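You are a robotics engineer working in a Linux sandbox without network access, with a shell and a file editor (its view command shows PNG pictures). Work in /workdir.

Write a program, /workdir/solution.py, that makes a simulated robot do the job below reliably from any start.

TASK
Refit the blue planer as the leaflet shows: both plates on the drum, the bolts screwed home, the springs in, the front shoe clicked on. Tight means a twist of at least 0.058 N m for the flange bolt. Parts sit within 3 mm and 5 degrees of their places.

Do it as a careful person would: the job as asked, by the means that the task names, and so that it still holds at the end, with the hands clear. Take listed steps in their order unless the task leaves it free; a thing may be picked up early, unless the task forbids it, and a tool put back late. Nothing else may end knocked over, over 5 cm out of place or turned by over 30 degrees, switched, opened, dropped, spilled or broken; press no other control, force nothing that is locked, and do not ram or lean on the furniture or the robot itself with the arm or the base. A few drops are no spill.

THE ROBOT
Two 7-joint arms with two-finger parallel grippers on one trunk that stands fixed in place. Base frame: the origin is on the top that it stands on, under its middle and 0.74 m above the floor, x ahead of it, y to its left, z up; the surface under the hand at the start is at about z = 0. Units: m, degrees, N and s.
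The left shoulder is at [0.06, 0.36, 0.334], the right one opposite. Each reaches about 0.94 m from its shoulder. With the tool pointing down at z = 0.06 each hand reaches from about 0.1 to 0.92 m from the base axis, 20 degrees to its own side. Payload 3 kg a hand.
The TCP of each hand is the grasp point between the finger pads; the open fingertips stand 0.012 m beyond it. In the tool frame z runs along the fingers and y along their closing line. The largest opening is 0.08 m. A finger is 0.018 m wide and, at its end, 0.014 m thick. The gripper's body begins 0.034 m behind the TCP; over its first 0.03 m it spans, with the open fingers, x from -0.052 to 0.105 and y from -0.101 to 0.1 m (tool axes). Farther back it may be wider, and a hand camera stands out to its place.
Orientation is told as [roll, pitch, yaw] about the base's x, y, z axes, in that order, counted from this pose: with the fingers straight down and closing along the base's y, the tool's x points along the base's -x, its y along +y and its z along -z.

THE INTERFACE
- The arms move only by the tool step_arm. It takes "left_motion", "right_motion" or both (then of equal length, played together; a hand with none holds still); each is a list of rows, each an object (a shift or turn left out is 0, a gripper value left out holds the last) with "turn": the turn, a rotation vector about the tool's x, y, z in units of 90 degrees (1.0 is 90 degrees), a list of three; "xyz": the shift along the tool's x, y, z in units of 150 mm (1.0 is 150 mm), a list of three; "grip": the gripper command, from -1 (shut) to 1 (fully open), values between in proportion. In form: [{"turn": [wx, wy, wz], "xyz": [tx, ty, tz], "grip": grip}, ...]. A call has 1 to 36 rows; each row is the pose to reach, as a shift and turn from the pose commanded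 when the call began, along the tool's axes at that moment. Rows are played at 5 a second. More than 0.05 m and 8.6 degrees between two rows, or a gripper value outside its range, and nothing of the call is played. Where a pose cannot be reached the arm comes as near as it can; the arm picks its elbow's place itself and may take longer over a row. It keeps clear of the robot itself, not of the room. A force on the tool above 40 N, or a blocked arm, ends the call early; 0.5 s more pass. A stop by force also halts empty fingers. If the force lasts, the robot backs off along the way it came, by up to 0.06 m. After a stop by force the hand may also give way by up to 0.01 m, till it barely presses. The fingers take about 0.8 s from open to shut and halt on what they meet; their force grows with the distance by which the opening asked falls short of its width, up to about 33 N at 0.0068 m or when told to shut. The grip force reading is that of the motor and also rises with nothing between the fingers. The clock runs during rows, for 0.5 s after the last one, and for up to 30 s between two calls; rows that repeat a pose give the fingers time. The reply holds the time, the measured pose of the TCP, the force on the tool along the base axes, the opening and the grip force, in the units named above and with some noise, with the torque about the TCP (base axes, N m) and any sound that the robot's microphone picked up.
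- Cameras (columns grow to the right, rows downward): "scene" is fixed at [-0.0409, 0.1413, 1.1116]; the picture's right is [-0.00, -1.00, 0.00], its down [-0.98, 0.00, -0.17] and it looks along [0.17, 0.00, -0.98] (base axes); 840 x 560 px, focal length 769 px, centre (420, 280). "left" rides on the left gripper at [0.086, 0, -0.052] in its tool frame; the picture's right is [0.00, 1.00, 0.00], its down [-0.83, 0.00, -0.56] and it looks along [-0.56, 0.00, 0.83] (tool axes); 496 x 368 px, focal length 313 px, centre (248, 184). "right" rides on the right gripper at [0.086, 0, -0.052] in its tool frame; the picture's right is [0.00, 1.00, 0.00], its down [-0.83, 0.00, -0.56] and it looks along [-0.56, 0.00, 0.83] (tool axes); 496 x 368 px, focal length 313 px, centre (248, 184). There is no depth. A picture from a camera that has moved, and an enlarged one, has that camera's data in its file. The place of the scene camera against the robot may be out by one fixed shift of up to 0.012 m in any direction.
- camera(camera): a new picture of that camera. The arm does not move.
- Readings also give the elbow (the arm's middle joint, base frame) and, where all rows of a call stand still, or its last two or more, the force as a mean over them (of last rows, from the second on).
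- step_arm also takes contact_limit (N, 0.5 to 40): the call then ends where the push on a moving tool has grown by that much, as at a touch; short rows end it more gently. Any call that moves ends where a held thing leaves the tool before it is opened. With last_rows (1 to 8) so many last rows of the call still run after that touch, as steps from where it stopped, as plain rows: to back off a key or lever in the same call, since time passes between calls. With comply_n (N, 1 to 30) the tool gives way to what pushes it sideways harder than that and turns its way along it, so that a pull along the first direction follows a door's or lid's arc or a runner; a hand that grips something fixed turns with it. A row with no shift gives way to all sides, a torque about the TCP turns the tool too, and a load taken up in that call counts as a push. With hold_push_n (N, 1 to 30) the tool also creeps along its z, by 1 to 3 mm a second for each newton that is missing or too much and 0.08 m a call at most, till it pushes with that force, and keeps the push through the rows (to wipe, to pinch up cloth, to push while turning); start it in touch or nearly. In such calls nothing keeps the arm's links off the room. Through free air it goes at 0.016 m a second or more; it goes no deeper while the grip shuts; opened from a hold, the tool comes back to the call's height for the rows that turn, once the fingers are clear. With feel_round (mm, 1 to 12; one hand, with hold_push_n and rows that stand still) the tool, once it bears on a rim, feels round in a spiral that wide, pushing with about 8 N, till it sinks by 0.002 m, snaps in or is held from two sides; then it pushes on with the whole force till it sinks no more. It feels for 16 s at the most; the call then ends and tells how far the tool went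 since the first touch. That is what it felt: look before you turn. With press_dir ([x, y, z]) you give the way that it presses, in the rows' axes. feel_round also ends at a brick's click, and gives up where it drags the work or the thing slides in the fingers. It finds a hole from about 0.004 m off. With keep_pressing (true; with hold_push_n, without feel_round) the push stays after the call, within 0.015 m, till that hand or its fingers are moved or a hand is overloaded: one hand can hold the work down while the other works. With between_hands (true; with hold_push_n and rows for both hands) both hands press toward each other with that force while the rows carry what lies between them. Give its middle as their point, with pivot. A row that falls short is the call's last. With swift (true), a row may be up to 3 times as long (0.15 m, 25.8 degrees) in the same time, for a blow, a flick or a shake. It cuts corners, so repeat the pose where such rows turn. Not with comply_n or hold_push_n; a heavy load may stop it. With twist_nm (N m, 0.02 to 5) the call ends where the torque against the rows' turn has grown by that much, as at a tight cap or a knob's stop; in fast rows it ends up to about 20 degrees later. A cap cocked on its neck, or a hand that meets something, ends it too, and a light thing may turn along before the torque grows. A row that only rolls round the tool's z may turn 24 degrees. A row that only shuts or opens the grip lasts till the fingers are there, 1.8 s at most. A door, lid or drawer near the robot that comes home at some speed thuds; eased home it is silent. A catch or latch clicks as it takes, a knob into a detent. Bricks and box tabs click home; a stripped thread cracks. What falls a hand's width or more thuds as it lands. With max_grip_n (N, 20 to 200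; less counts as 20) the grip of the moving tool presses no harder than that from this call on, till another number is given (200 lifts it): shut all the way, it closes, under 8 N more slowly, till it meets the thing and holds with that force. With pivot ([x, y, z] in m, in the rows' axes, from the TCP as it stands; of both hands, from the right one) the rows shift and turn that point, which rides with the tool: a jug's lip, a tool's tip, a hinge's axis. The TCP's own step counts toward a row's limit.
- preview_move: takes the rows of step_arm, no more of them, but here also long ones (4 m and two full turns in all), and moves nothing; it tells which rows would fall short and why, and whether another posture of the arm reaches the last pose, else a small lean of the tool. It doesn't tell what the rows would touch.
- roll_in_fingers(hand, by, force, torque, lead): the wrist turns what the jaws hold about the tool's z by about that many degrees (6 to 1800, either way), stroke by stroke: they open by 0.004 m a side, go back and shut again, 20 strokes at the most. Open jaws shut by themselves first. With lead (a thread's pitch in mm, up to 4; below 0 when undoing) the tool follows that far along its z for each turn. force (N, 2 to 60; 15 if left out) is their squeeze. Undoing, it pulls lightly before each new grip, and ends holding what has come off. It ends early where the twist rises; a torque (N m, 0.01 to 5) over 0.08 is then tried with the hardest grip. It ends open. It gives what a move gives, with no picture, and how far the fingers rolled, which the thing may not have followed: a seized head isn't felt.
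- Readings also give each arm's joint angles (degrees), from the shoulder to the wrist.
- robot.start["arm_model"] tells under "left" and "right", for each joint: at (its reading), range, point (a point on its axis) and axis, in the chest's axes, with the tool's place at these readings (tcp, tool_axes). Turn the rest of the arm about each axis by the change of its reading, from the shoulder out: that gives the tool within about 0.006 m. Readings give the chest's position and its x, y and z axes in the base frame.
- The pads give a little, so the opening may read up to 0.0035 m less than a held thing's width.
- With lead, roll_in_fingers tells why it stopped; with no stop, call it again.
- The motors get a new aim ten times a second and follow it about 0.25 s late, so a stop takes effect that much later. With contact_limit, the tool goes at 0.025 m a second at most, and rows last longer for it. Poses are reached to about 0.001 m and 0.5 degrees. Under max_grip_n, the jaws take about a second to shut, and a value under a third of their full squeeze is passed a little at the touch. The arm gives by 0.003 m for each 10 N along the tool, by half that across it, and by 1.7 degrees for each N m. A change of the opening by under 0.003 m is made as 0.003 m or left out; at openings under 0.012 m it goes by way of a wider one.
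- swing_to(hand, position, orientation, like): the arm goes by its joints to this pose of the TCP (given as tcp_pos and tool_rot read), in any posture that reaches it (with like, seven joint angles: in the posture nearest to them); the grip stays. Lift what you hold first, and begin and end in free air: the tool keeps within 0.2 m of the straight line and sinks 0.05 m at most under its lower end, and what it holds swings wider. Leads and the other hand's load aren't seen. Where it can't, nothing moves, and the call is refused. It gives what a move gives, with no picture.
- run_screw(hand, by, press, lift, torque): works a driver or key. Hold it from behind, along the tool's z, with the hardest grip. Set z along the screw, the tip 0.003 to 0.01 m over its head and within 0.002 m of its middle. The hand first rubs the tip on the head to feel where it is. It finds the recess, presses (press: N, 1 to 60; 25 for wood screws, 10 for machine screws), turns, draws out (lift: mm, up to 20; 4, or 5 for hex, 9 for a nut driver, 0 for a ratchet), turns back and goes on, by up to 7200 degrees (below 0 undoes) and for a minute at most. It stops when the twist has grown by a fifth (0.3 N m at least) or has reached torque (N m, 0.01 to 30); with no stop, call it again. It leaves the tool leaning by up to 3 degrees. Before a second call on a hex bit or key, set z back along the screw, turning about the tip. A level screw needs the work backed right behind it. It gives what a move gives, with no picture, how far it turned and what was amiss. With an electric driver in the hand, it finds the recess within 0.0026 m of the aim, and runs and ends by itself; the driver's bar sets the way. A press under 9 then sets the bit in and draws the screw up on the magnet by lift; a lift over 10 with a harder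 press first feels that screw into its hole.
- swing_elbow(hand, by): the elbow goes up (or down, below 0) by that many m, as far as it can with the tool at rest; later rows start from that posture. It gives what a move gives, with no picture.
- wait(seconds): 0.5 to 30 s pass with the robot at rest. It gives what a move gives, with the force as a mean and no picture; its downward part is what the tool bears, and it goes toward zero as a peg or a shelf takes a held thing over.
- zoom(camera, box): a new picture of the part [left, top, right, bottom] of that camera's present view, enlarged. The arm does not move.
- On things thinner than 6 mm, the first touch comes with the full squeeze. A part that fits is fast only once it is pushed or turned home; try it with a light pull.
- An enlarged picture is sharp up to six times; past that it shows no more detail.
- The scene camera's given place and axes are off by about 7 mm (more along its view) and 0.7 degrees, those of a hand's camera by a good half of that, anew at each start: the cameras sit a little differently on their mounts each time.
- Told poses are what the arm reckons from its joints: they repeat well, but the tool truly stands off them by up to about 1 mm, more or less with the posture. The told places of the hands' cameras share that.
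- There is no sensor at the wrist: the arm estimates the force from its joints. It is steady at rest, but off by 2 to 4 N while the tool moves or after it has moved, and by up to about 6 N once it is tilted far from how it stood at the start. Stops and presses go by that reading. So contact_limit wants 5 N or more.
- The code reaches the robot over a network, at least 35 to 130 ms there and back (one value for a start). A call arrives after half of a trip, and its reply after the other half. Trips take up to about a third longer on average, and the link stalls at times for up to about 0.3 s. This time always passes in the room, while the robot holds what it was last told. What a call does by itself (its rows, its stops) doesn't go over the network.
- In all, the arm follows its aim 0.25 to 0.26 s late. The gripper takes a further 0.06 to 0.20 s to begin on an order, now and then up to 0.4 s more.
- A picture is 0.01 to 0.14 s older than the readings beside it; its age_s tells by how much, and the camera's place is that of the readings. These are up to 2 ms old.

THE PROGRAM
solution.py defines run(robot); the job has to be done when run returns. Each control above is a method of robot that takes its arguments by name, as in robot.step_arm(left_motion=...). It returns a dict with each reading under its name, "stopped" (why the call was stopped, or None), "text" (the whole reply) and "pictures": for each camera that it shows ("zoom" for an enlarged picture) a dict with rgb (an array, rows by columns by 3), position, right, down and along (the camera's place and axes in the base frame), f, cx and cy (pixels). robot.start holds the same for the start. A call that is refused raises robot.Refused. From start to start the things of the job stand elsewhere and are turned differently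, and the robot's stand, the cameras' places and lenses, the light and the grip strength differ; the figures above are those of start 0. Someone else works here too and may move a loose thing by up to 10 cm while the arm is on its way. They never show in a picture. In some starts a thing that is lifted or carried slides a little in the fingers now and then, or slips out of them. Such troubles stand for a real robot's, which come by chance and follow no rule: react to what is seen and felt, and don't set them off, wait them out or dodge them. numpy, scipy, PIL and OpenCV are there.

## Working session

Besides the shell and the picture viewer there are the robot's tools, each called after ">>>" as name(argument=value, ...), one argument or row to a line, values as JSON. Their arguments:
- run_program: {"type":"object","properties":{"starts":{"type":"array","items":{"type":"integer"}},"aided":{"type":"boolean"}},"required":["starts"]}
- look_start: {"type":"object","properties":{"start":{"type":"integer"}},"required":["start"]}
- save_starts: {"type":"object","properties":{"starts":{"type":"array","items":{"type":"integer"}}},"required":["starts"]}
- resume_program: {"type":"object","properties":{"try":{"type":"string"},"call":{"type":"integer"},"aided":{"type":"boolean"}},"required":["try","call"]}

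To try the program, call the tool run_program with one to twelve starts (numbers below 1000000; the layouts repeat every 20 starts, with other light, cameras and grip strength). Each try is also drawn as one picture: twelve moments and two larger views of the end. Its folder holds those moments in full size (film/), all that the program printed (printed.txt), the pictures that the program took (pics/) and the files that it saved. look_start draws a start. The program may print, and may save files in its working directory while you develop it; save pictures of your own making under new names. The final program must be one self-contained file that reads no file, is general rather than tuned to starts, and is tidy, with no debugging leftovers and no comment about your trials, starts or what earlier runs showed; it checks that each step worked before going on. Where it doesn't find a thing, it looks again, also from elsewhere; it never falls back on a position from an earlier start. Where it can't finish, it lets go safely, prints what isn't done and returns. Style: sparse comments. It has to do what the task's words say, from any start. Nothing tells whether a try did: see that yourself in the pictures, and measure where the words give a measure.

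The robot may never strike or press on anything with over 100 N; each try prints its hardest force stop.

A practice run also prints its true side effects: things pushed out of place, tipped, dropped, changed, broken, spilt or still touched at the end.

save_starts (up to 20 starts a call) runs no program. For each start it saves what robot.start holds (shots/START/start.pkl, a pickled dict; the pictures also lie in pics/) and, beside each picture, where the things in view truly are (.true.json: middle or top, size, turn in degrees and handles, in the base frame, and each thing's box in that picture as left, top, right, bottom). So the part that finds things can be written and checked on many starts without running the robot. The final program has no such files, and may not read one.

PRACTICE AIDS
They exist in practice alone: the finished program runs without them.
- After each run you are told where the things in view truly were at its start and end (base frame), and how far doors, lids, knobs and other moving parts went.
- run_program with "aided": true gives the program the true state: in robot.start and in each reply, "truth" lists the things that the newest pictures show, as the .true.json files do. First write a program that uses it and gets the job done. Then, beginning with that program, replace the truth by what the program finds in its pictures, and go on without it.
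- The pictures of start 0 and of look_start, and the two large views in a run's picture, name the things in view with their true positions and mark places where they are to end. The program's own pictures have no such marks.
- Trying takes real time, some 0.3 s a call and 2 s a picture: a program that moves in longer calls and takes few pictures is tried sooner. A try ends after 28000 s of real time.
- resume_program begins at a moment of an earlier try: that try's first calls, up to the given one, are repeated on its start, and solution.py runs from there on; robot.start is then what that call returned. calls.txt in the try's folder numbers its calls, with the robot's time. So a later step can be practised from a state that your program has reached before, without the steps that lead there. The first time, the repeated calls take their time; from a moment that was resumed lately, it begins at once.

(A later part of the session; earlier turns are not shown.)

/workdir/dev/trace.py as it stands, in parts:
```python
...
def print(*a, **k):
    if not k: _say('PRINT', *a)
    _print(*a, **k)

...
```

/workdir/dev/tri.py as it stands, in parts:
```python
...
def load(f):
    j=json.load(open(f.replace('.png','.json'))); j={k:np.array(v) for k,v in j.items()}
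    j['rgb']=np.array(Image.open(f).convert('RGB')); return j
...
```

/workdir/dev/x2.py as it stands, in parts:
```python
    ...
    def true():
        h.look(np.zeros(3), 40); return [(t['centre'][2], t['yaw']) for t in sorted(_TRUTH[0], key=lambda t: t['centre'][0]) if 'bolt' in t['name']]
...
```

View /workdir/runs/065_start88/film.png

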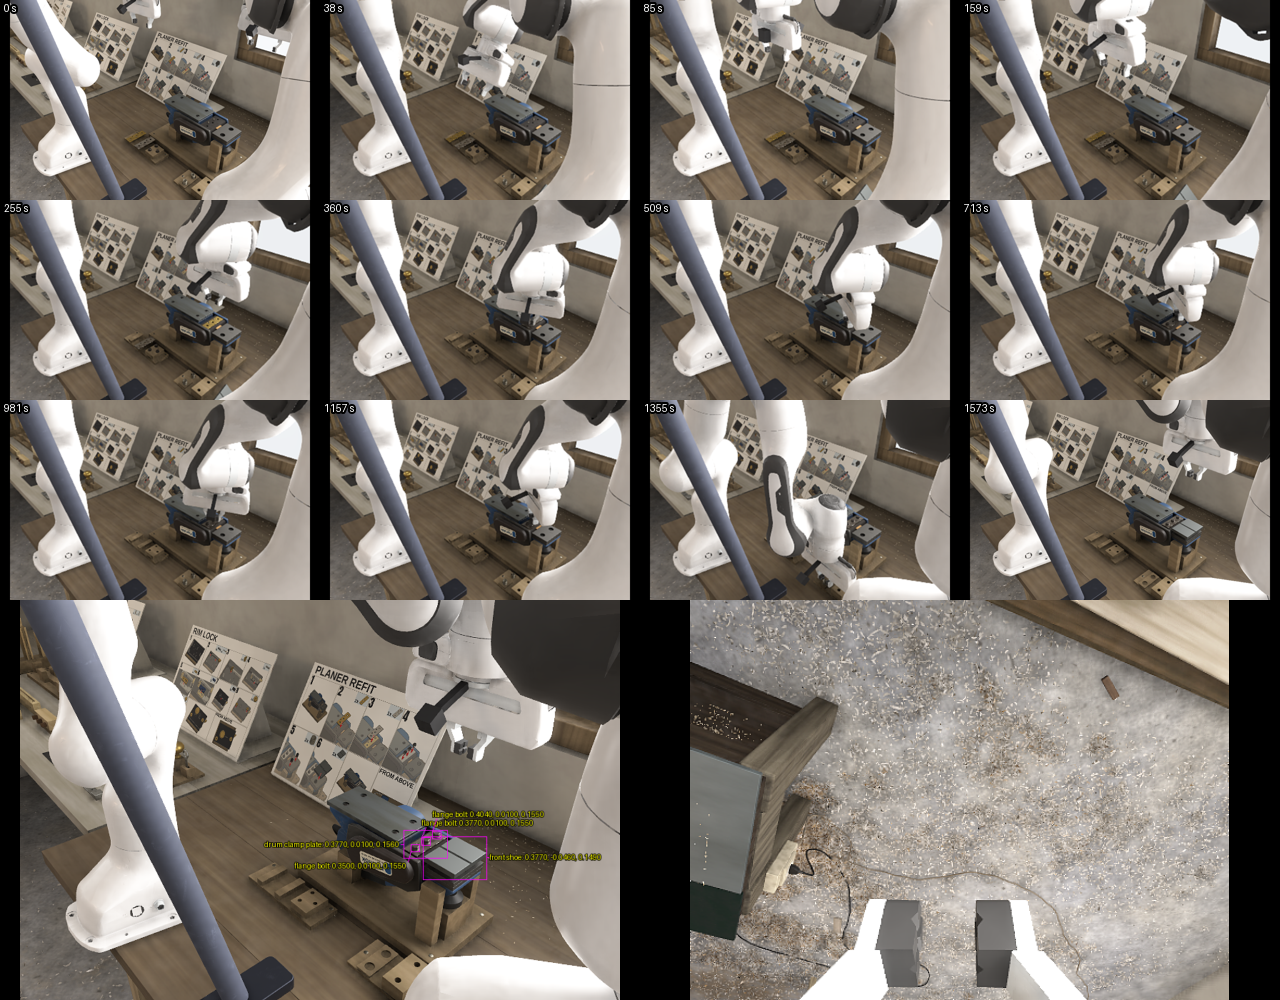

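```bash
cd /workdir && ls shots | head -30; python3 - <<'E'
import json,glob
for s in range(20):
    for f in sorted(glob.glob(f'shots/{s}/**/*.true.json',recursive=True)):
        d=json.load(open(f))
        items=d if isinstance(d,list) else d.get('things',d)
        for it in items:
            if isinstance(it,dict) and 'shoe' in it.get('name','') and 'spring' not in it.get('name',''):
                print(s,f.split('/')[-1],{k:v for k,v in it.items() if k not in('name','box')})
                break
        else: continue
        break
E
grep -n "SHOE" src/02_models.py src/03_vision.py | head -20; sed -n 1,140p src/09_work.py
```

```text
0
1
10
11
12
13
14
15
16
17
18
19
2
3
4
5
6
7
8
9
0 000_left.true.json {'centre': [0.14, -0.2, 0.014], 'size': [0.058, 0.081, 0.033], 'yaw': -84.0, 'tilt': 42, 'foot_top_z': [-0.018, 0.045]}
1 000_left.true.json {'centre': [0.244, -0.129, 0.025], 'size': [0.058, 0.081, 0.033], 'yaw': -90.0, 'tilt': 0, 'foot_top_z': [0.008, 0.041]}
2 000_left.true.json {'centre': [0.194, -0.079, 0.025], 'size': [0.058, 0.081, 0.033], 'yaw': -90.0, 'tilt': 0, 'foot_top_z': [0.008, 0.041]}
3 000_left.true.json {'centre': [0.31, -0.099, 0.017], 'size': [0.058, 0.081, 0.033], 'yaw': 109.0, 'tilt': 0, 'foot_top_z': [0.0, 0.033]}
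4 000_left.true.json {'centre': [0.194, -0.079, 0.025], 'size': [0.058, 0.081, 0.033], 'yaw': -90.0, 'tilt': 0, 'foot_top_z': [0.008, 0.041]}
5 000_left.true.json {'centre': [0.18, -0.119, 0.018], 'size': [0.058, 0.081, 0.033], 'yaw': -105.0, 'tilt': 51, 'foot_top_z': [-0.015, 0.051]}
6 000_left.true.json {'centre': [0.251, -0.185, 0.02], 'size': [0.058, 0.081, 0.033], 'yaw': -179.0, 'tilt': 8, 'foot_top_z': [-0.002, 0.042]}
7 000_left.true.json {'centre': [0.239, -0.203, 0.014], 'size': [0.058, 0.081, 0.033], 'yaw': -87.0, 'tilt': 42, 'foot_top_z': [-0.018, 0.045]}
8 000_left.true.json {'centre': [0.252, -0.143, 0.014], 'size': [0.058, 0.081, 0.033], 'yaw': 99.0, 'tilt': 42, 'foot_top_z': [-0.018, 0.045]}
9 000_left.true.json {'centre': [0.244, -0.229, 0.025], 'size': [0.058, 0.081, 0.033], 'yaw': -90.0, 'tilt': 0, 'foot_top_z': [0.008, 0.041]}
10 000_left.true.json {'centre': [0.194, -0.129, 0.025], 'size': [0.058, 0.081, 0.033], 'yaw': -90.0, 'tilt': 0, 'foot_top_z': [0.008, 0.041]}
11 000_left.true.json {'centre': [0.317, -0.345, 0.017], 'size': [0.058, 0.081, 0.033], 'yaw': 36.0, 'tilt': 0, 'foot_top_z': [0.0, 0.033]}
12 000_left.true.json {'centre': [0.193, -0.237, 0.018], 'size': [0.058, 0.081, 0.033], 'yaw': -168.0, 'tilt': 42, 'foot_top_z': [-0.018, 0.053]}
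13 000_left.true.json {'centre': [0.227, -0.094, 0.017], 'size': [0.058, 0.081, 0.033], 'yaw': 113.0, 'tilt': 0, 'foot_top_z': [0.0, 0.033]}
14 000_left.true.json {'centre': [0.144, -0.179, 0.025], 'size': [0.058, 0.081, 0.033], 'yaw': -90.0, 'tilt': 0, 'foot_top_z': [0.008, 0.041]}
15 000_left.true.json {'centre': [0.241, -0.167, 0.017], 'size': [0.058, 0.081, 0.033], 'yaw': 73.0, 'tilt': 0, 'foot_top_z': [0.0, 0.033]}
16 000_left.true.json {'centre': [0.241, -0.286, 0.018], 'size': [0.058, 0.081, 0.033], 'yaw': 133.0, 'tilt': 51, 'foot_top_z': [-0.015, 0.051]}
17 000_left.true.json {'centre': [0.142, -0.193, 0.017], 'size': [0.058, 0.081, 0.033], 'yaw': 68.0, 'tilt': 0, 'foot_top_z': [0.0, 0.033]}
18 000_left.true.json {'centre': [0.232, -0.082, 0.018], 'size': [0.058, 0.081, 0.033], 'yaw': 96.0, 'tilt': 51, 'foot_top_z': [-0.015, 0.051]}
19 000_left.true.json {'centre': [0.244, -0.229, 0.025], 'size': [0.058, 0.081, 0.033], 'yaw': -90.0, 'tilt': 0, 'foot_top_z': [0.008, 0.041]}
src/02_models.py:99:BOLT, SPRING, SHOE = bolt(), spring(), shoe()
src/02_models.py:103:         + [(SPRING, at(x, y, 3.5)) for x, y in POCKETS] + [(SHOE, at(0, -56, 13.5))])
src/02_models.py:130:        return self.kind is SHOE and self.tilt > 110


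# ---------------------------------------------------------------- ways to hold the parts

HOVER, SPREAD, TIGHT = 32, 23.4, 0.1
# By how much the fingers open beyond a part, and how clear they stay of other things.
ROOM = (7, 2.0), (5.5, 1.0), (4, 0.2)


def leaning(tilt, depth):
    """The tool's pose over a part's top, tilted about the closing line, with the fingers reaching this deep."""
    a = math.radians(abs(tilt))
    return at(z=9 * math.sin(a) + 8.6 * math.cos(a) - depth) @ ry(tilt) @ DOWN @ at(z=-3.4)


def swerve(tool):
    """How far the tool is from pointing down with its camera toward the robot."""
    return math.degrees(math.acos(min(1.0, -tool[2, 2]))) + 0.06 * abs(heading(-tool[:3, 0]))


class Hold:
    """The tool's pose on a part as the fingers meet it, and the part's pose and width in the shut hand."""

    def __init__(self, tool, width, cost, skew=np.eye(4), plain=True):
        self.meets, self.held, self.width, self.cost, self.plain = skew @ tool, inv(tool), width, cost, plain
        self.on_hex, self.least = width == BOLT.width, width - 3.5


def top_holds(kind, skews=((0, 0),), asides=(0, 7, -7, 14, -14), shorts=(0, 1, 2.4), yaws=(0,), step=10):
    """Closing fingers turn a bolt onto its flats and right a spring, so these may be met askew."""
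    return [Hold(rz(yaw) @ at(x=aside) @ leaning(tilt, kind.depth - short), kind.width,
                 0.5 * abs(tilt) + abs(roll) + 0.3 * abs(spin) + 30 * abs(aside) / kind.radius + 6 * short,
                 rz(spin) @ at(z=-3) @ rx(roll) @ at(z=3), not (aside or short and kind.round))
            for yaw, tilt, (roll, spin), aside, short in product(yaws, span(40, step), skews, asides, shorts)]


def side_holds(width, z, most):
    """A round part is pinched at this height near the ends of the fingers, from any side."""
    return [Hold(at(z=z) @ ry(tilt) @ DOWN @ at(x, 0, -7.6 - abs(x) / 4), width, 30 + tilt ** 2 / 300 + abs(x))
            for tilt, x in product(span(most, 5), (0, 4, -4))]


HOLDS = {
    **{kind: top_holds(kind, yaws=(0, 180), step=5) for kind in PLATES},
    BOLT: top_holds(BOLT, [(0, spin) for spin in span(18, 9)], (0,), (0, 1.5)) + side_holds(14, -6.6, 180),
    SPRING: top_holds(SPRING, [(roll, 0) for roll in span(12, 6)], span(4, 2), (0, 1.5)) + side_holds(14, -2.8, 120),
    SHOE: top_holds(SHOE) + [Hold(at(33 * np.sign(tilt), 0, -8.3) @ rx(180) @ leaning(tilt, 7), SHOE.width, 30)
                             for tilt in span(50, 5) if tilt]}


def likenesses(thing, on_hex):
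    """Turns of a part that make no difference to a hold."""
    if not thing.kind.round or on_hex:
        return turned(np.eye(4), 360, thing.kind.symmetry)
    ends = [np.eye(4)] + [at(z=-SPRING.height) @ rx(180)] * (thing.kind is SPRING)
    return [end @ rz(a + heading((thing.pose @ end)[2] if thing.tilt > 3 else (thing.pose @ end)[0] * [1, -1, 1, 1]))
            for end in ends for a in range(0, 360, 15)]


class Grip:
    """A hold on a given part, which is turned by one of its likenesses."""

    def __init__(self, thing, hold, likeness):
        self.thing, self.kind, self.hold, self.likeness = thing, thing.kind, hold, likeness
        self.tool, self.opening, self.reachable = thing.pose @ likeness @ hold.meets, hold.width, None
        self.cost = hold.cost + 0.3 * swerve(self.tool) + 50 * abs(self.tool[2, 1])


def grips(thing, plain=False):
    """The ways to take a part, the least awkward first; plain ones leave a margin and suit any spin."""
    found = []
    for on_hex in (False,) if plain and thing.lying else (False, True):
        holds = [hold for hold in HOLDS[thing.kind] if hold.on_hex == on_hex and (hold.plain or not plain)]
        for likeness in likenesses(thing, on_hex) if holds else ():
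            rises = (thing.pose @ likeness)[2] @ np.array([hold.meets for hold in holds])
            from_above = (rises[:, 2] < -0.55) & (abs(rises[:, 1]) < 0.5)
            found += [Grip(thing, holds[i], likeness) for i in np.flatnonzero(from_above)]
    return sorted(found, key=lambda grip: grip.cost)


def pinches(thing, leans=range(-40, 61, 10), rolls=range(-24, 25, 12)):
    """Ways to take a part just as it lies, across its narrow way; it may turn between the closing fingers."""
    kind, points, found = thing.kind, carry(thing.pose, thing.kind.skin), []
    frames = [at(*thing.middle) @ rz(yaw) for yaw in range(0, 360, 6 if kind.round else 1)]
    if not kind.round:
        narrowest = turned_on(min(frames, key=lambda T: np.ptp(points @ T[:3, 1])), 180)
        frames = [T @ rx(roll) @ at(aside) for T, roll, aside in product(narrowest, rolls, span(36, 6))]
    for frame in frames:
        x, y, z = carry(inv(frame), points).T
        low, high = z[abs(x) < 8].min(initial=99), z[abs(x) < 8].max(initial=-99)
        ends = [low + 1, low + 3] + [high - 8.5, high - 6] * int(high - low > 16)
        for end, lean in product([end for end in ends if end < high - 1], leans):
            tool = frame @ at(z=end) @ leaning(lean, 0)
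            local = carry(inv(tool), points)
            between, beyond = (local[(abs(local[:, 0]) < 11) & (local[:, 2] < deep), 1] for deep in (13, 19))
            width = np.ptp(between) if len(between) else 99
            if width < 70 and local[:, 2].min() > -28 and (kind.round or np.ptp(beyond) < width + 3.5):
                cost = 4 * np.ptp(y) + 8 * (end - low) + np.linalg.norm(frame[:3, 3] - thing.middle)
                hold = Hold(inv(thing.pose) @ tool @ at(y=between.min() + width / 2), width, cost)
                hold.least = 2
                found.append(Grip(thing, hold, np.eye(4)))
    return found


class Goals:
    """Poses to bring a part to, on its seat or on the bench, and which holds are known to serve for that."""

    def __init__(self, poses, seated=False):
        self.poses, self.seated = np.reshape(poses, (-1, 4, 4)), seated
        self.served, self.stations = {}, {}


def entries(kind, seat):
    """The poses in which a part is let go: plates lean to clear the rear sole, bolts stand on their thread."""
    edge = at(0, -kind.width / 2, -kind.height)
    if kind in PLATES:
        return Goals([seat @ edge @ rx(17) @ inv(edge)], True)
    return Goals(turned_on(at(z=BOLT_TRAVEL * (kind is BOLT)) @ seat, 15 if kind.round else 180), True)


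def turned_on(T, step):
    return [T @ rz(a) for a in range(0, 360, step)]


def turning(tool, axis, by, step=15):
    """Poses that turn the tool about an upright line through a point."""
    count = max(1, math.ceil(abs(by) / step))
    return [at(*axis) @ rz(by * (i + 1) / count) @ at(*-axis) @ tool for i in range(count)]


# ---------------------------------------------------------------- handling the parts

class Porter(Scout):
    """Takes parts up and sets them down."""

    def __init__(self, robot):
        super().__init__(robot)
        self.taken = None
        self.start_on(SETTING)
```

```bash
cd /workdir && ls runs/065_start88/pics | tail -8; ls runs/065_start89/pics | tail -8; sed -n 1,200p src/11_fit.py; cat dev/mont.py
```

```text
650_zoom.json
650_zoom.png
653_zoom.json
653_zoom.png
669_zoom.json
669_zoom.png
672_zoom.json
672_zoom.png
566_zoom.json
566_zoom.png
569_zoom.json
569_zoom.png
589_zoom.json
589_zoom.png
592_zoom.json
592_zoom.png


# ---------------------------------------------------------------- the job

# How far a part may be beside and above its seat, and turned: when home, and when only set on it.
HOME, ON_PINS = (1.6, 1.5, 3), (7, 8, 22)
ROUGHLY = {BOLT: (2.5, 8, 14), SPRING: (2, 4.5, 8), SHOE: (2.5, 5, 5)}


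def in_place(thing, seat, beside, above, turn):
    if not thing:
        return False
    kind = thing.kind
    off = thing.middle - carry(seat, kind.middle)
    yaw = (heading(thing.pose[:3, 0]) + kind.symmetry / 2) % kind.symmetry - kind.symmetry / 2
    return np.hypot(*off[:2]) < beside and -2.6 < off[2] < above and max(thing.tilt, abs(yaw) * (not kind.round)) < turn


class Fitter(Shifter):
    """Brings the parts to their seats and makes them fast."""

    def fetch(self, kind, seat):
        goals = entries(kind, seat)
        for _ in range(12):
            things = self.seek(kind)
            if in_place(things[0], seat, *HOME):
                return self.things.remove(things[0])
            if self.bring(self.roomy(grip for thing in things for grip in grips(thing)), goals):
                return
            self.shift(things, goals)
        raise NoWay(f'the {kind.name} cannot be got at')

    def nudge(self, plate, seat):
        """Slide a plate that rides on its pins to its seat and round there, under two fingertips, till it drops."""
        hand, now = self.hand, at(*plate.pose[:3, 3]) @ rz(heading(plate.pose[:3, 0]))
        for touch in (at(y=-3) @ rz(yaw) @ leaning(0, 0) for yaw in (90, -90)):
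            if self.approach(now @ touch, [seat @ touch], 42):
                hand.move(at(z=6) @ now @ touch, speed=40)
                hand.feel(at(z=-3) @ now @ touch, 6, 10)
                goal = raised(seat @ touch, hand.aim[2, 3])
                ring = [at(*1.3 * R[:3, 0]) @ goal for R in turned(rz(heading(goal[:3, 3] - hand.aim[:3, 3])), 361, 45)]
                hand.wipe([goal, *ring, goal], 4)
                return hand.move(at(z=HOVER) @ hand.aim, speed=30)

    def screw(self, bolt, seat):
        """Turn a started bolt home, a sixth of a turn at a time; True if it came tight."""
        hand, top = self.hand, min(bolt.pose[2, 3], seat[2, 3] + BOLT_TRAVEL)

        def tool(yaw, top):
            return at(*seat[:2, 3], max(top, seat[2, 3])) @ rz(yaw) @ leaning(0, BOLT.depth)

        for start in (30, -150):
            stroke = [tool(start - a, 0) for a in (0, 30, 60)]
            if self.can_reach(at(z=HOVER) @ stroke[0], stroke):
                break
        yaw = start - (start + 5 - heading(bolt.pose[:3, 0])) % 60 + 5
        self.travel(tool(yaw, top + 12), stroke, 16)
        if hand.feel(tool(yaw, top), 6, 15) and hand.tool[2, 3] > tool(yaw, top + 2)[2, 3]:
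            raise Trouble('the fingers met something on their way to the bolt')
        for _ in range(38):
            by = max(10, yaw - start + 60)
            tight = hand.roll(by, TIGHT)
            if tight:
                break
            yaw, top = yaw - by + 60, top - by / 360
            hand.move(tool(yaw, top), opening=16)
        hand.move(at(z=HOVER) @ hand.aim, speed=50)
        return tight

    def click(self, seat):
        """Press the shoe down ever harder, giving way to side forces; True if it was heard to take."""
        hand = self.hand
        tools = [seat @ rz(yaw) @ leaning(0, 0) for yaw in (0, 180, 90, -90)]
        if not any(self.can_reach(at(z=HOVER) @ T, [T]) and self.approach(T, [], 12) for T in tools):
            raise NoWay('the shoe cannot be pressed')
        hand.move(at(z=8 - HOVER) @ hand.aim, speed=60)
        hand.feel(at(z=-10) @ hand.aim, 6, 10)
        for _ in range(18):
            step = at(*0.12 * hand.force[:2], -1.3)
            if not hand.play([step @ hand.aim] * 3) or hand.heard_snap or hand.force[2] > 34:
                break
        hand.move(at(z=HOVER + 10) @ hand.aim, speed=50)
        return hand.heard_snap

    def attempt(self, kind, seat):
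        """Bring a part to its seat unless one is there, make it fast, and see whether it is home."""
        if not self.delivered:
            self.fetch(kind, seat)
        thing = self.inspect(kind, seat)
        for _ in range(3):
            if kind in PLATES and in_place(thing, seat, *ON_PINS) and not in_place(thing, seat, *HOME):
                self.nudge(thing, seat)
                thing = self.inspect(kind, seat)
        if not in_place(thing, seat, *ROUGHLY.get(kind, HOME)):
            print(f'The {kind.name} is not on its seat.')
            self.delivered, self.last_seen = False, seat[:3, 3]
            self.forget()
            self.note(thing)
            return False
        if kind in (BOLT, SHOE):
            fast = self.screw(thing, seat) if kind is BOLT else self.click(seat)
            thing = fast and self.inspect(kind, seat)
            if not in_place(thing, seat, *HOME):
                raise Trouble(f'the {kind.name} is not home')
        thing.seated = True
        self.things.append(thing)
        return True

    def fit_part(self, kind, seat):
        """True once the part is home. Where one arm finds no way, the other has a go."""
        sides = ['left', 'right'] if kind in (SPRING, SHOE) else ['right', 'left']
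        patience = 15
        self.start_on(kind)
        while patience > 0:
            patience -= 1
            try:
                self.bring_out(sides[0])
                if self.attempt(kind, seat):
                    return True
            except (Trouble, ValueError, self.robot.Refused) as trouble:
                print(f'Setback: {trouble}.')
                self.recover()
                if isinstance(trouble, NoWay):
                    sides.reverse()
                    self.visited = []
                    patience -= 3
        return False


def run(robot):
    fitter = Fitter(robot)
    for done, (kind, seat) in enumerate(SEATS):
        if not fitter.fit_part(kind, seat):
            print('Not done: ' + ', '.join(kind.name for kind, _ in SEATS[done:]) + '.')
            break
    with suppress(Trouble, robot.Refused):
        fitter.rise()
import sys, glob, os
from PIL import Image, ImageDraw
def mont(files, out, cols=3, scale=1.0):
    ims=[Image.open(f).convert('RGB') for f in files]
    w=int(max(i.size[0] for i in ims)*scale); h=int(max(i.size[1] for i in ims)*scale)
    rows=(len(ims)+cols-1)//cols
    im=Image.new('RGB',(w*cols,h*rows))
    for j,(i,f) in enumerate(zip(ims,files)):
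        i=i.resize((int(i.size[0]*scale),int(i.size[1]*scale)),Image.LANCZOS)
        ImageDraw.Draw(i).text((4,4),os.path.basename(f),fill=(255,255,0))
        im.paste(i,((j%cols)*w,(j//cols)*h))
    im.save(out)
if __name__=='__main__':
    mont(sys.argv[4:], sys.argv[1], int(sys.argv[2]), float(sys.argv[3]))
```

```bash
cd /workdir && python3 dev/mont.py view/shoe_sym.png 2 1.3 runs/065_start88/pics/669_zoom.png runs/065_start88/pics/672_zoom.png runs/065_start89/pics/589_zoom.png runs/065_start89/pics/592_zoom.png
```

```text
(no output)
```

View /workdir/view/shoe_sym.png

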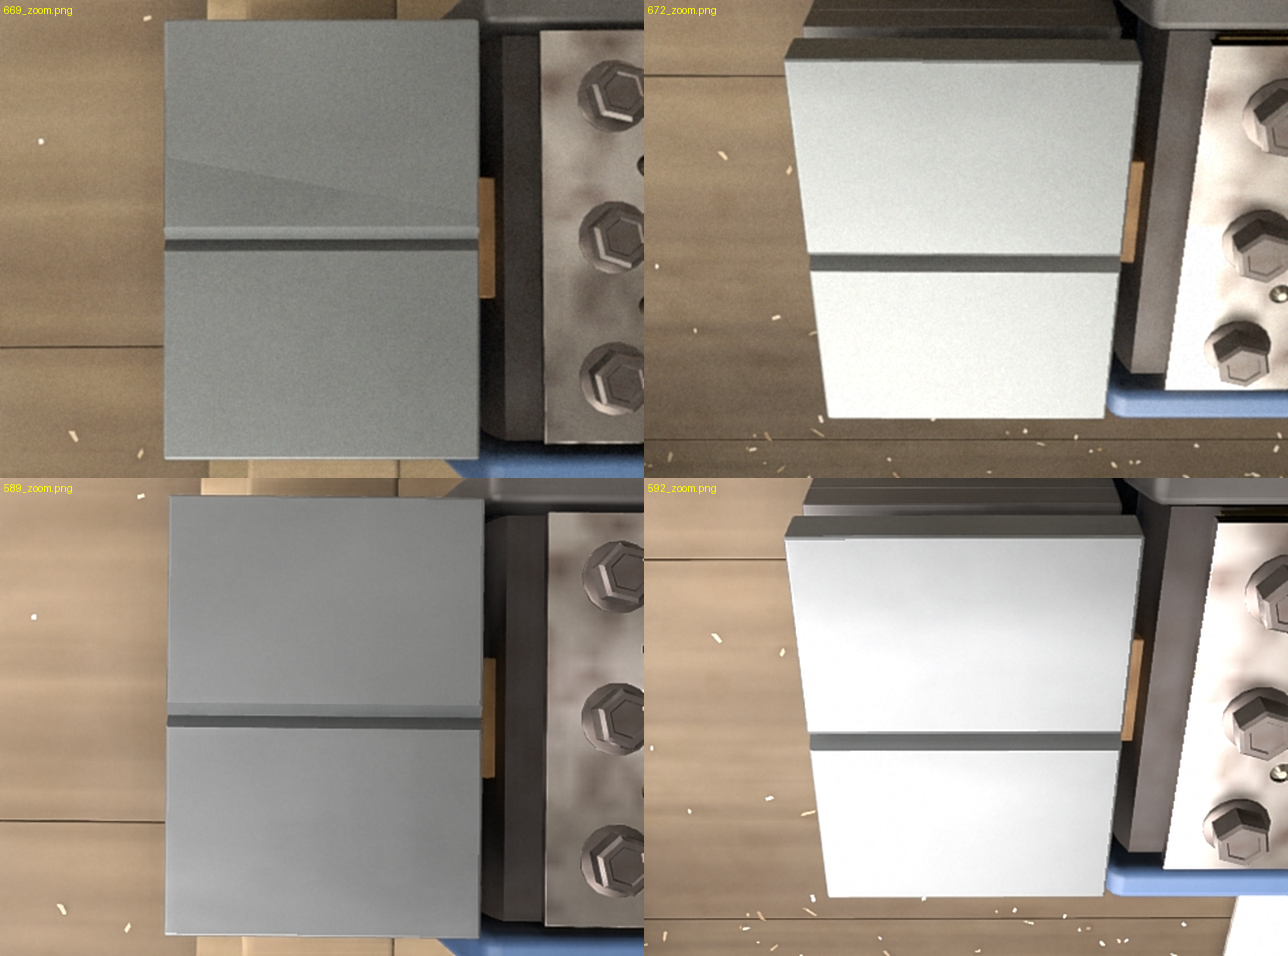

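```bash
cd /workdir; cat runs/065_start84/printed.txt | tail -5; sed -n '455,540p' runs/065_start84/calls.txt | cut -c1-150
```

```text
The spring is not on its seat.
455 1270.3 s zoom
456 1270.4 s preview_move
457 1272.6 s step_arm
458 1272.7 s zoom
459 1272.9 s preview_move
460 1276.3 s step_arm
461 1276.4 s zoom
462 1277.6 s preview_move
463 1281.2 s step_arm
464 1281.3 s zoom
465 1281.5 s preview_move
466 1283.9 s step_arm
467 1284.0 s zoom
468 1284.2 s preview_move
469 1289.2 s step_arm
470 1289.3 s zoom
471 1300.0 s preview_move
472 1303.8 s step_arm
473 1303.9 s zoom
474 1304.0 s preview_move
475 1309.8 s step_arm
476 1309.9 s zoom
477 1313.5 s preview_move
478 1319.3 s step_arm
479 1319.4 s zoom
480 1319.5 s preview_move
481 1325.5 s step_arm
482 1325.7 s zoom
483 1329.0 s preview_move
484 1329.2 s preview_move
485 1329.2 s preview_move
486 1329.3 s preview_move
487 1329.5 s preview_move
488 1332.2 s step_arm
489 1337.5 s swing_to
490 1337.6 s preview_move
491 1340.6 s step_arm
492 1340.7 s zoom
493 1342.2 s step_arm
494 1343.8 s step_arm
495 1345.0 s step_arm
496 1346.5 s step_arm
497 1346.7 s preview_move
498 1346.8 s preview_move
499 1346.9 s preview_move
500 1347.0 s preview_move
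501 1350.0 s step_arm
502 1351.0 s step_arm
503 1356.1 s swing_to
504 1356.2 s preview_move
505 1358.4 s step_arm
506 1358.5 s zoom
507 1358.9 s zoom
508 1360.2 s step_arm
509 1361.7 s step_arm
510 1362.9 s step_arm
511 1367.2 s step_arm
512 1368.4 s step_arm
513 1370.0 s step_arm
514 1370.2 s preview_move
515 1372.4 s step_arm
516 1372.5 s zoom
517 1372.6 s preview_move
518 1374.9 s step_arm
519 1375.0 s zoom
520 1377.0 s preview_move
521 1377.1 s preview_move
522 1378.9 s step_arm
523 1379.0 s zoom
524 1380.7 s step_arm
525 1382.3 s step_arm
526 1383.5 s step_arm
527 1385.1 s step_arm
528 1385.3 s preview_move
529 1387.1 s step_arm
530 1387.2 s zoom
531 1388.4 s preview_move
532 1390.2 s step_arm
533 1390.3 s zoom
534 1391.4 s zoom
535 1392.8 s step_arm
536 1395.0 s step_arm
537 1396.2 s step_arm
538 1397.6 s step_arm
539 1399.2 s step_arm
540 1399.3 s preview_move
```

```bash
cd /workdir && ls runs/065_start84/pics/*.png | awk -F/ '{print $4}' | awk -F_ '$1>=440 && $1<=600' | tr '\n' ' '; python3 dev/mont.py view/s84.png 5 0.55 $(ls runs/065_start84/pics/*.png | awk -F/ '{split($4,a,"_"); if (a[1]>=515 && a[1]<=615) print}' | head -20)
```

```text
485_zoom.png 488_zoom.png 501_left.png 502_zoom.png 503_zoom.png 506_zoom.png 509_zoom.png 512_zoom.png 515_zoom.png 518_zoom.png 521_zoom.png 524_zoom.png 527_zoom.png 530_zoom.png 534_zoom.png 544_zoom.png 558_zoom.png 559_zoom.png 568_zoom.png 571_zoom.png 575_zoom.png 582_zoom.png 585_zoom.png 586_zoom.png 595_zoom.png 598_zoom.png 
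```

View /workdir/view/s84.png

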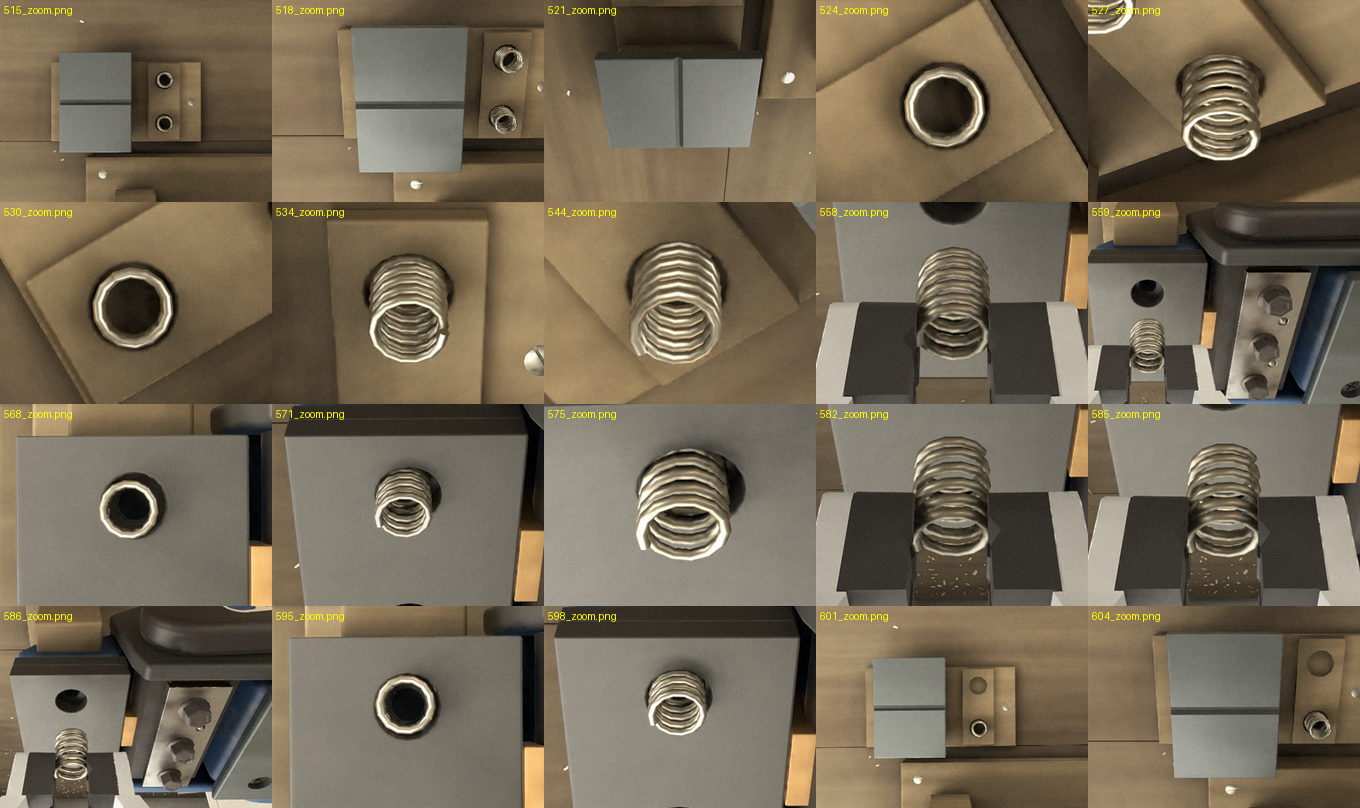

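```bash
cd /workdir && sed -n 140,420p src/09_work.py
```

```text
    def start_on(self, kind):
        self.last_seen, self.delivered, self.tried, self.visited, self.bumps = kind.tray, False, [], [], 0

    def roomy(self, ways, room=None, raise_by=0):
        """The grips that leave the hand room, the roomiest first, one for each way of turning the tool."""
        seen, room = set(), room or ROOM[:3 - self.bumps % 3]
        for (spare, need), grip in product(room, sorted(ways, key=lambda grip: grip.cost)):
            turn, tool = (grip.thing, *grip.tool[:3, :3].round(1).ravel()), at(z=raise_by) @ grip.tool
            width, others = grip.hold.width, self.besides(grip.thing)
            if turn not in seen and has_room(tool, width + spare, need, others):
                seen.add(turn)
                grip.opening = width + next(s for s, _ in ROOM if s == spare or has_room(tool, width + s, need, others))
                yield grip

    def settings(self, thing, hold, goals):
        """Tool poses that bring the held part to one of the goals, each with the poses to follow."""
        screws = hold.on_hex and goals.seated
        short = at(z={BOLT: 0 if screws else 1.8, SPRING: 3, SHOE: 2}.get(thing.kind, 7))
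        tools = goals.poses @ inv(hold.held)
        tools = tools[tools[:, 2, 2] < (-0.55 if goals.seated else -0.25)]
        for tool in sorted(tools, key=lambda T: swerve(rz(-30 * screws) @ T)):
            then = [tool] + (turning(tool, (tool @ hold.held)[:3, 3], -60) if screws else [])
            if (all(has_room(short @ T, hold.width + 4, 0.5, self.besides(thing)) for T in then)
                    and self.can_reach(at(z=HOVER) @ tool, then)):
                yield tool, then

    def serves(self, grip, goals):
        key = grip.hold.held.tobytes()
        if key not in goals.served:
            goals.served[key] = any(self.settings(grip.thing, grip.hold, goals))
        return goals.served[key]

    def within_reach(self, grip):
        if grip.reachable is None:
            grip.reachable = self.can_reach(at(z=HOVER) @ grip.tool, [grip.tool]) and self.hand.has_posture(grip.tool)
        return grip.reachable

    def holds(self, hold):
        return hold.least < self.hand.opening < hold.width + 1.5

    def pick(self, grip):
        hand, thing = self.hand, grip.thing
        before = Thing(thing.kind, thing.pose)
        self.look_again(thing)
        moved = at(*thing.middle - before.middle) if thing.kind.round else thing.pose @ inv(before.pose)
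        tool = moved @ grip.tool
        hand.move(at(z=thing.kind.depth + 8) @ tool, speed=60, opening=grip.opening)
        if hand.feel(tool, 6, 20) and hand.tool[2, 3] - tool[2, 3] > 2:
            self.bumps += 1
            raise Trouble(f'the fingers met something on their way to the {thing.kind.name}')
        hand.grip(0)
        if not self.holds(grip.hold):
            raise Trouble(f'the {thing.kind.name} was not gripped')
        self.things.remove(thing)
        self.taken = tool
        hand.move(at(z=HOVER) @ hand.aim, speed=40)

    def in_hand(self, grip, held):
        """The part's pose in the fingers, where it may have slid from the pose last known."""
        hand, kind = self.hand, grip.kind
        if not self.holds(grip.hold):
            raise Trouble(f'the {kind.name} has left the fingers')
        held = held @ inv(grip.likeness)
        view = hand.look(carry(hand.tool @ held, kind.shape.corners), 8)
        return between_fingers(kind, view, held) @ grip.likeness

    def present(self, grip, hold, goals):
        """Bring the held part over one of the goals, and give that."""
        for tool, then in islice(self.settings(grip.thing, hold, goals), 6):
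            hanging = tool[2, 3] - carry(tool @ hold.held, grip.kind.shape.corners)[:, 2].min()
            with suppress(NoWay):
                self.travel(at(z=HOVER + 10 * (grip.kind is SHOE)) @ tool, then, hanging=hanging)
                return tool @ hold.held
        raise NoWay(f'the {grip.kind.name} cannot be set down')

    def align(self, grip, hold, goals):
        """The goal over which the held part is brought, and the hold as it is seen there."""
        for _ in range(4):
            part = self.present(grip, hold, goals)
            expected, hold = hold, Hold(inv(self.in_hand(grip, hold.held)), hold.width, 0)
            if gap(hold.held, expected.held)[1] < 6:
                return part, hold
        raise Trouble(f'the {grip.kind.name} does not sit still in the fingers')

    def let_go(self, kind, spare=5):
        hand, self.taken = self.hand, None
        hand.grip(hand.opening + spare)
        hand.move(hand.aim @ at(z=-HOVER) if kind in PLATES else at(z=HOVER) @ hand.aim, speed=50)

    def set_down(self, grip, goals):
        hand, hold = self.hand, grip.hold
        part, hold = self.align(grip, hold, goals) if grip.kind.round else (self.present(grip, hold, goals), hold)
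        tool = part @ inv(hold.held)
        hand.move(at(z=16) @ tool, speed=60)
        hand.feel(at(z=-1) @ tool, 5.5, 10)
        self.let_go(grip.kind, 14 if grip.kind is SHOE else 5)

    def insert(self, grip, goals):
        """Set the held part on its seat and let go of it; a bolt that is held by its head is started on its thread."""
        hand, kind, hold = self.hand, grip.kind, grip.hold
        clear, short = {BOLT: (9, 2.5), SPRING: (12, 5), SHOE: (30, 5)}.get(kind, (11, 8))
        for _ in range(3):
            part, hold = self.align(grip, hold, goals)
            self.register(Thing(kind, hand.tool @ hold.held))
            tool = part @ inv(hold.held)
            hand.move(at(z=clear) @ tool, speed=60)
            hand.feel(at(z=-2) @ tool, 5.5, 10)
            if hand.tool[2, 3] - tool[2, 3] > short and kind not in PLATES:
                hand.feel_round(3)
            if hand.tool[2, 3] - tool[2, 3] < short:
                if hold.on_hex and swerve(tool) < 15:
                    hand.move(at(z=-1) @ hand.aim)
                    hand.play(turning(hand.aim, part[:3, 3], -60, 7.5))
                self.delivered = True
                return self.let_go(kind)
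        raise Trouble(f'the {kind.name} did not go in')

    def bring(self, ways, goals):
        """Carry a part to one of the goals by the first of these grips that will do; False if none does."""
        for grip in islice((g for g in ways if self.serves(g, goals) and self.within_reach(g)), 12):
            if self.approach(grip.tool, [], grip.opening + 14 * grip.kind.round):
                self.pick(grip)
                (self.insert if goals.seated else self.set_down)(grip, goals)
                return True
        return False

    def approach(self, tool, then, opening):
        """Go to a place just over the tool's pose; False if there is no way to, or it was twice of no use."""
        with suppress(NoWay):
            if sum(np.less(gap(tool, T), (3, 8)).all() for T in self.tried) < 2:
                self.tried.append(tool)
                self.travel(at(z=HOVER) @ tool, [tool, *then], opening)
                return True
        return False

    def recover(self):
        """Put back what is held, draw the hand up and forget where the loose parts were."""
        hand, taken, self.taken = self.hand, self.taken, None
        hand.aim = hand.tool
        if taken is not None:
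            with suppress(Trouble, self.robot.Refused):
                if hand.opening > 2:
                    hand.move(at(z=HOVER) @ hand.aim, speed=50)
                    self.travel(at(z=HOVER) @ taken)
                    hand.feel(taken, 6, 20)
            self.last_seen = np.r_[hand.tool[:2, 3], floors(hand.tool[:3, 3]).max()]
            # What was lost over the seats may have fallen onto its own.
            self.delivered = np.hypot(*self.last_seen[:2]) < 90
        with suppress(Trouble, self.robot.Refused):
            hand.grip(max(hand.opening, 12) + 4)
            hand.move(at(z=HOVER) @ hand.aim, speed=50)
        self.forget()
```

```bash
cd /workdir && cat src/05_hand.py
```

```text
# ---------------------------------------------------------------- one arm and its camera

class Hand:
    """Poses are in the base frame at first, and in the planer's frame once that is found."""

    def __init__(self, robot, side):
        self.robot, self.side = robot, side
        self.linkage = Linkage(robot.start, side)
        picture = robot.start['pictures'][side]
        self.f, self.frame = picture['f'], np.array(picture['rgb'].shape[1::-1], float)
        self.mount, self.told_mount, self.offsets, self.calibrated = MOUNT, MOUNT, [], False
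        self.bias, self.heard_snap = np.zeros(3), False
        self.read(robot.start)
        self.aim = self.tool

    def rebase(self, planer):
        self.linkage.base, self.tool, self.aim = (inv(planer) @ T for T in (self.linkage.base, self.tool, self.aim))

    def read(self, reply):
        side, told = self.side, np.eye(4)
        told[:3, :3] = Rotation.from_euler('xyz', reply[side + '_tool_rot'], degrees=True).as_matrix()
        told[:3, 3] = np.array(reply[side + '_tcp_pos']) * 1000
        self.tool = at(*-self.bias) @ self.linkage.base @ told @ DOWN
        self.q = np.array(reply[side + '_joint angles'], float)
        self.force = self.linkage.base[:3, :3] @ reply[side + '_ft_force']
        self.opening, self.stopped = reply[side + '_opening'] * 1000, reply['stopped']
        self.heard_snap |= 'snap' in reply['text'].partition('heard:')[2].partition('\n')[0]

    def rows(self, path, opening=None):
        grip = {} if opening is None else {'grip': float(np.clip(opening / 40 - 1, -1, 1))}
        steps = [untwist(inv(self.aim) @ T) for T in path]
        return {self.side + '_motion': [{'xyz': (v[:3] / 150).tolist(), 'turn': (v[3:] / 90).tolist(), **grip}
                                        for v in steps]}

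    def play(self, path, opening=None, **options):
        """Run through the poses; True unless the call was stopped."""
        for i in range(0, len(path), 36):
            part = path[i:i + 36]
            self.read(self.robot.step_arm(**self.rows(part, opening), **options))
            self.aim = self.tool if self.stopped or 'hold_push_n' in options else part[-1]
            if self.stopped:
                return False
        return True

    def reaches(self, vias):
        return self.side + ' hand would fall short' not in self.robot.preview_move(**self.rows(vias))

    def has_posture(self, goal):
        reply = self.robot.preview_move(**self.rows([goal]))
        return self.side + ' hand would fall short' not in reply or 'another posture' in reply['text']

    def move(self, *vias, speed=150, opening=None):
        """Straight through free air, made good once if the arm ends off the goal."""
        goal = vias[-1]
        for _ in range(2):
            if not self.play(polyline(self.aim, vias, speed / 5, 7.5) + [goal], opening):
                raise Trouble(f'the {self.side} arm was stopped: {self.stopped}')
            length, turn = gap(self.tool, goal)
            if length < 1.5 and turn < 0.8:
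                return
            self.aim, vias = self.tool, [goal]
        if length > 4 or turn > 2:
            raise Trouble(f'the {self.side} arm fell short')

    def feel(self, goal, limit=6, speed=12):
        """Slowly toward the goal; True on a touch. The force is only estimated, so it must be felt twice."""
        return not any(self.play(polyline(self.aim, [goal], speed / 5, 3) + [goal], contact_limit=limit)
                       for _ in range(2))

    def feel_round(self, reach):
        """Press down lightly and feel round for a hole."""
        self.play([self.aim] * 2, hold_push_n=5, feel_round=reach, press_dir=(-self.aim[2, :3]).tolist())

    def wipe(self, vias, speed=10):
        """Move across while pressing down lightly."""
        self.play(polyline(self.aim, vias, speed / 5, 3), hold_push_n=6, press_dir=(-self.aim[2, :3]).tolist())

    def grip(self, opening):
        self.play([self.aim] * 2, opening)

    def roll(self, by, torque):
        """One stroke on a screw's head; True if the torque was reached."""
        self.read(self.robot.roll_in_fingers(hand=self.side, by=by, force=15, torque=torque, lead=1))
        self.aim = self.tool
        return 'torque asked' in (self.stopped or '')

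    def swing(self, q):
        goal = self.linkage.frames(q)[2]
        told = inv(self.linkage.base) @ goal @ DOWN
        turn = Rotation.from_matrix(told[:3, :3]).as_euler('xyz', degrees=True)
        self.read(self.robot.swing_to(hand=self.side, position=(told[:3, 3] / 1000).tolist(),
                                      orientation=turn.tolist(), like=q.tolist()))
        self.aim = self.tool
        if self.stopped:
            raise Trouble(f'the {self.side} arm was stopped: {self.stopped}')

    def look(self, points=None, margin=0.0):
        """A picture, enlarged to the given points and a margin round them."""
        if points is None:
            picture = self.robot.camera(camera=self.side)['pictures'][self.side]
        else:
            seen = carry(inv(self.tool @ self.mount), np.atleast_2d(points))
            depth = seen[:, 2:].clip(30)
            uv = self.frame / 2 + self.f * seen[:, :2] / depth
            low, high = (uv - margin * self.f / depth).min(0), (uv + margin * self.f / depth).max(0)
            half = self.frame / 2 * np.clip(((high - low) / self.frame).max(), 1 / 6, 1)
            middle = np.clip((low + high) / 2, half, self.frame - half)
            window = np.r_[middle - half, middle + half].round().astype(int).tolist()
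            picture = self.robot.zoom(camera=self.side, box=window)['pictures']['zoom']
        told = self.linkage.base @ pose([picture[k] for k in ('right', 'down', 'along')], picture['position'])
        if not self.calibrated:
            self.offsets.append((inv(self.tool @ MOUNT) @ told)[2, 3])
            self.told_mount = MOUNT @ at(z=np.mean(self.offsets))
        view = View(picture, self, told, self.opening)
        if self.calibrated:
            # A picture's pose is steadier than the tool's reading.
            self.bias += 0.5 * (self.tool - view.tool)[:3, 3]
            self.aim = self.tool = view.tool
        return view


def facing(target, distance, yaw, pitch=34.25):
    """The tool's pose whose camera looks at the target; the default pitch looks straight down."""
    turn = rz(yaw) @ ry(pitch) @ DOWN @ MOUNT
    turn[:3, 3] = target - distance * turn[:3, 2]
    return turn @ inv(MOUNT)
```

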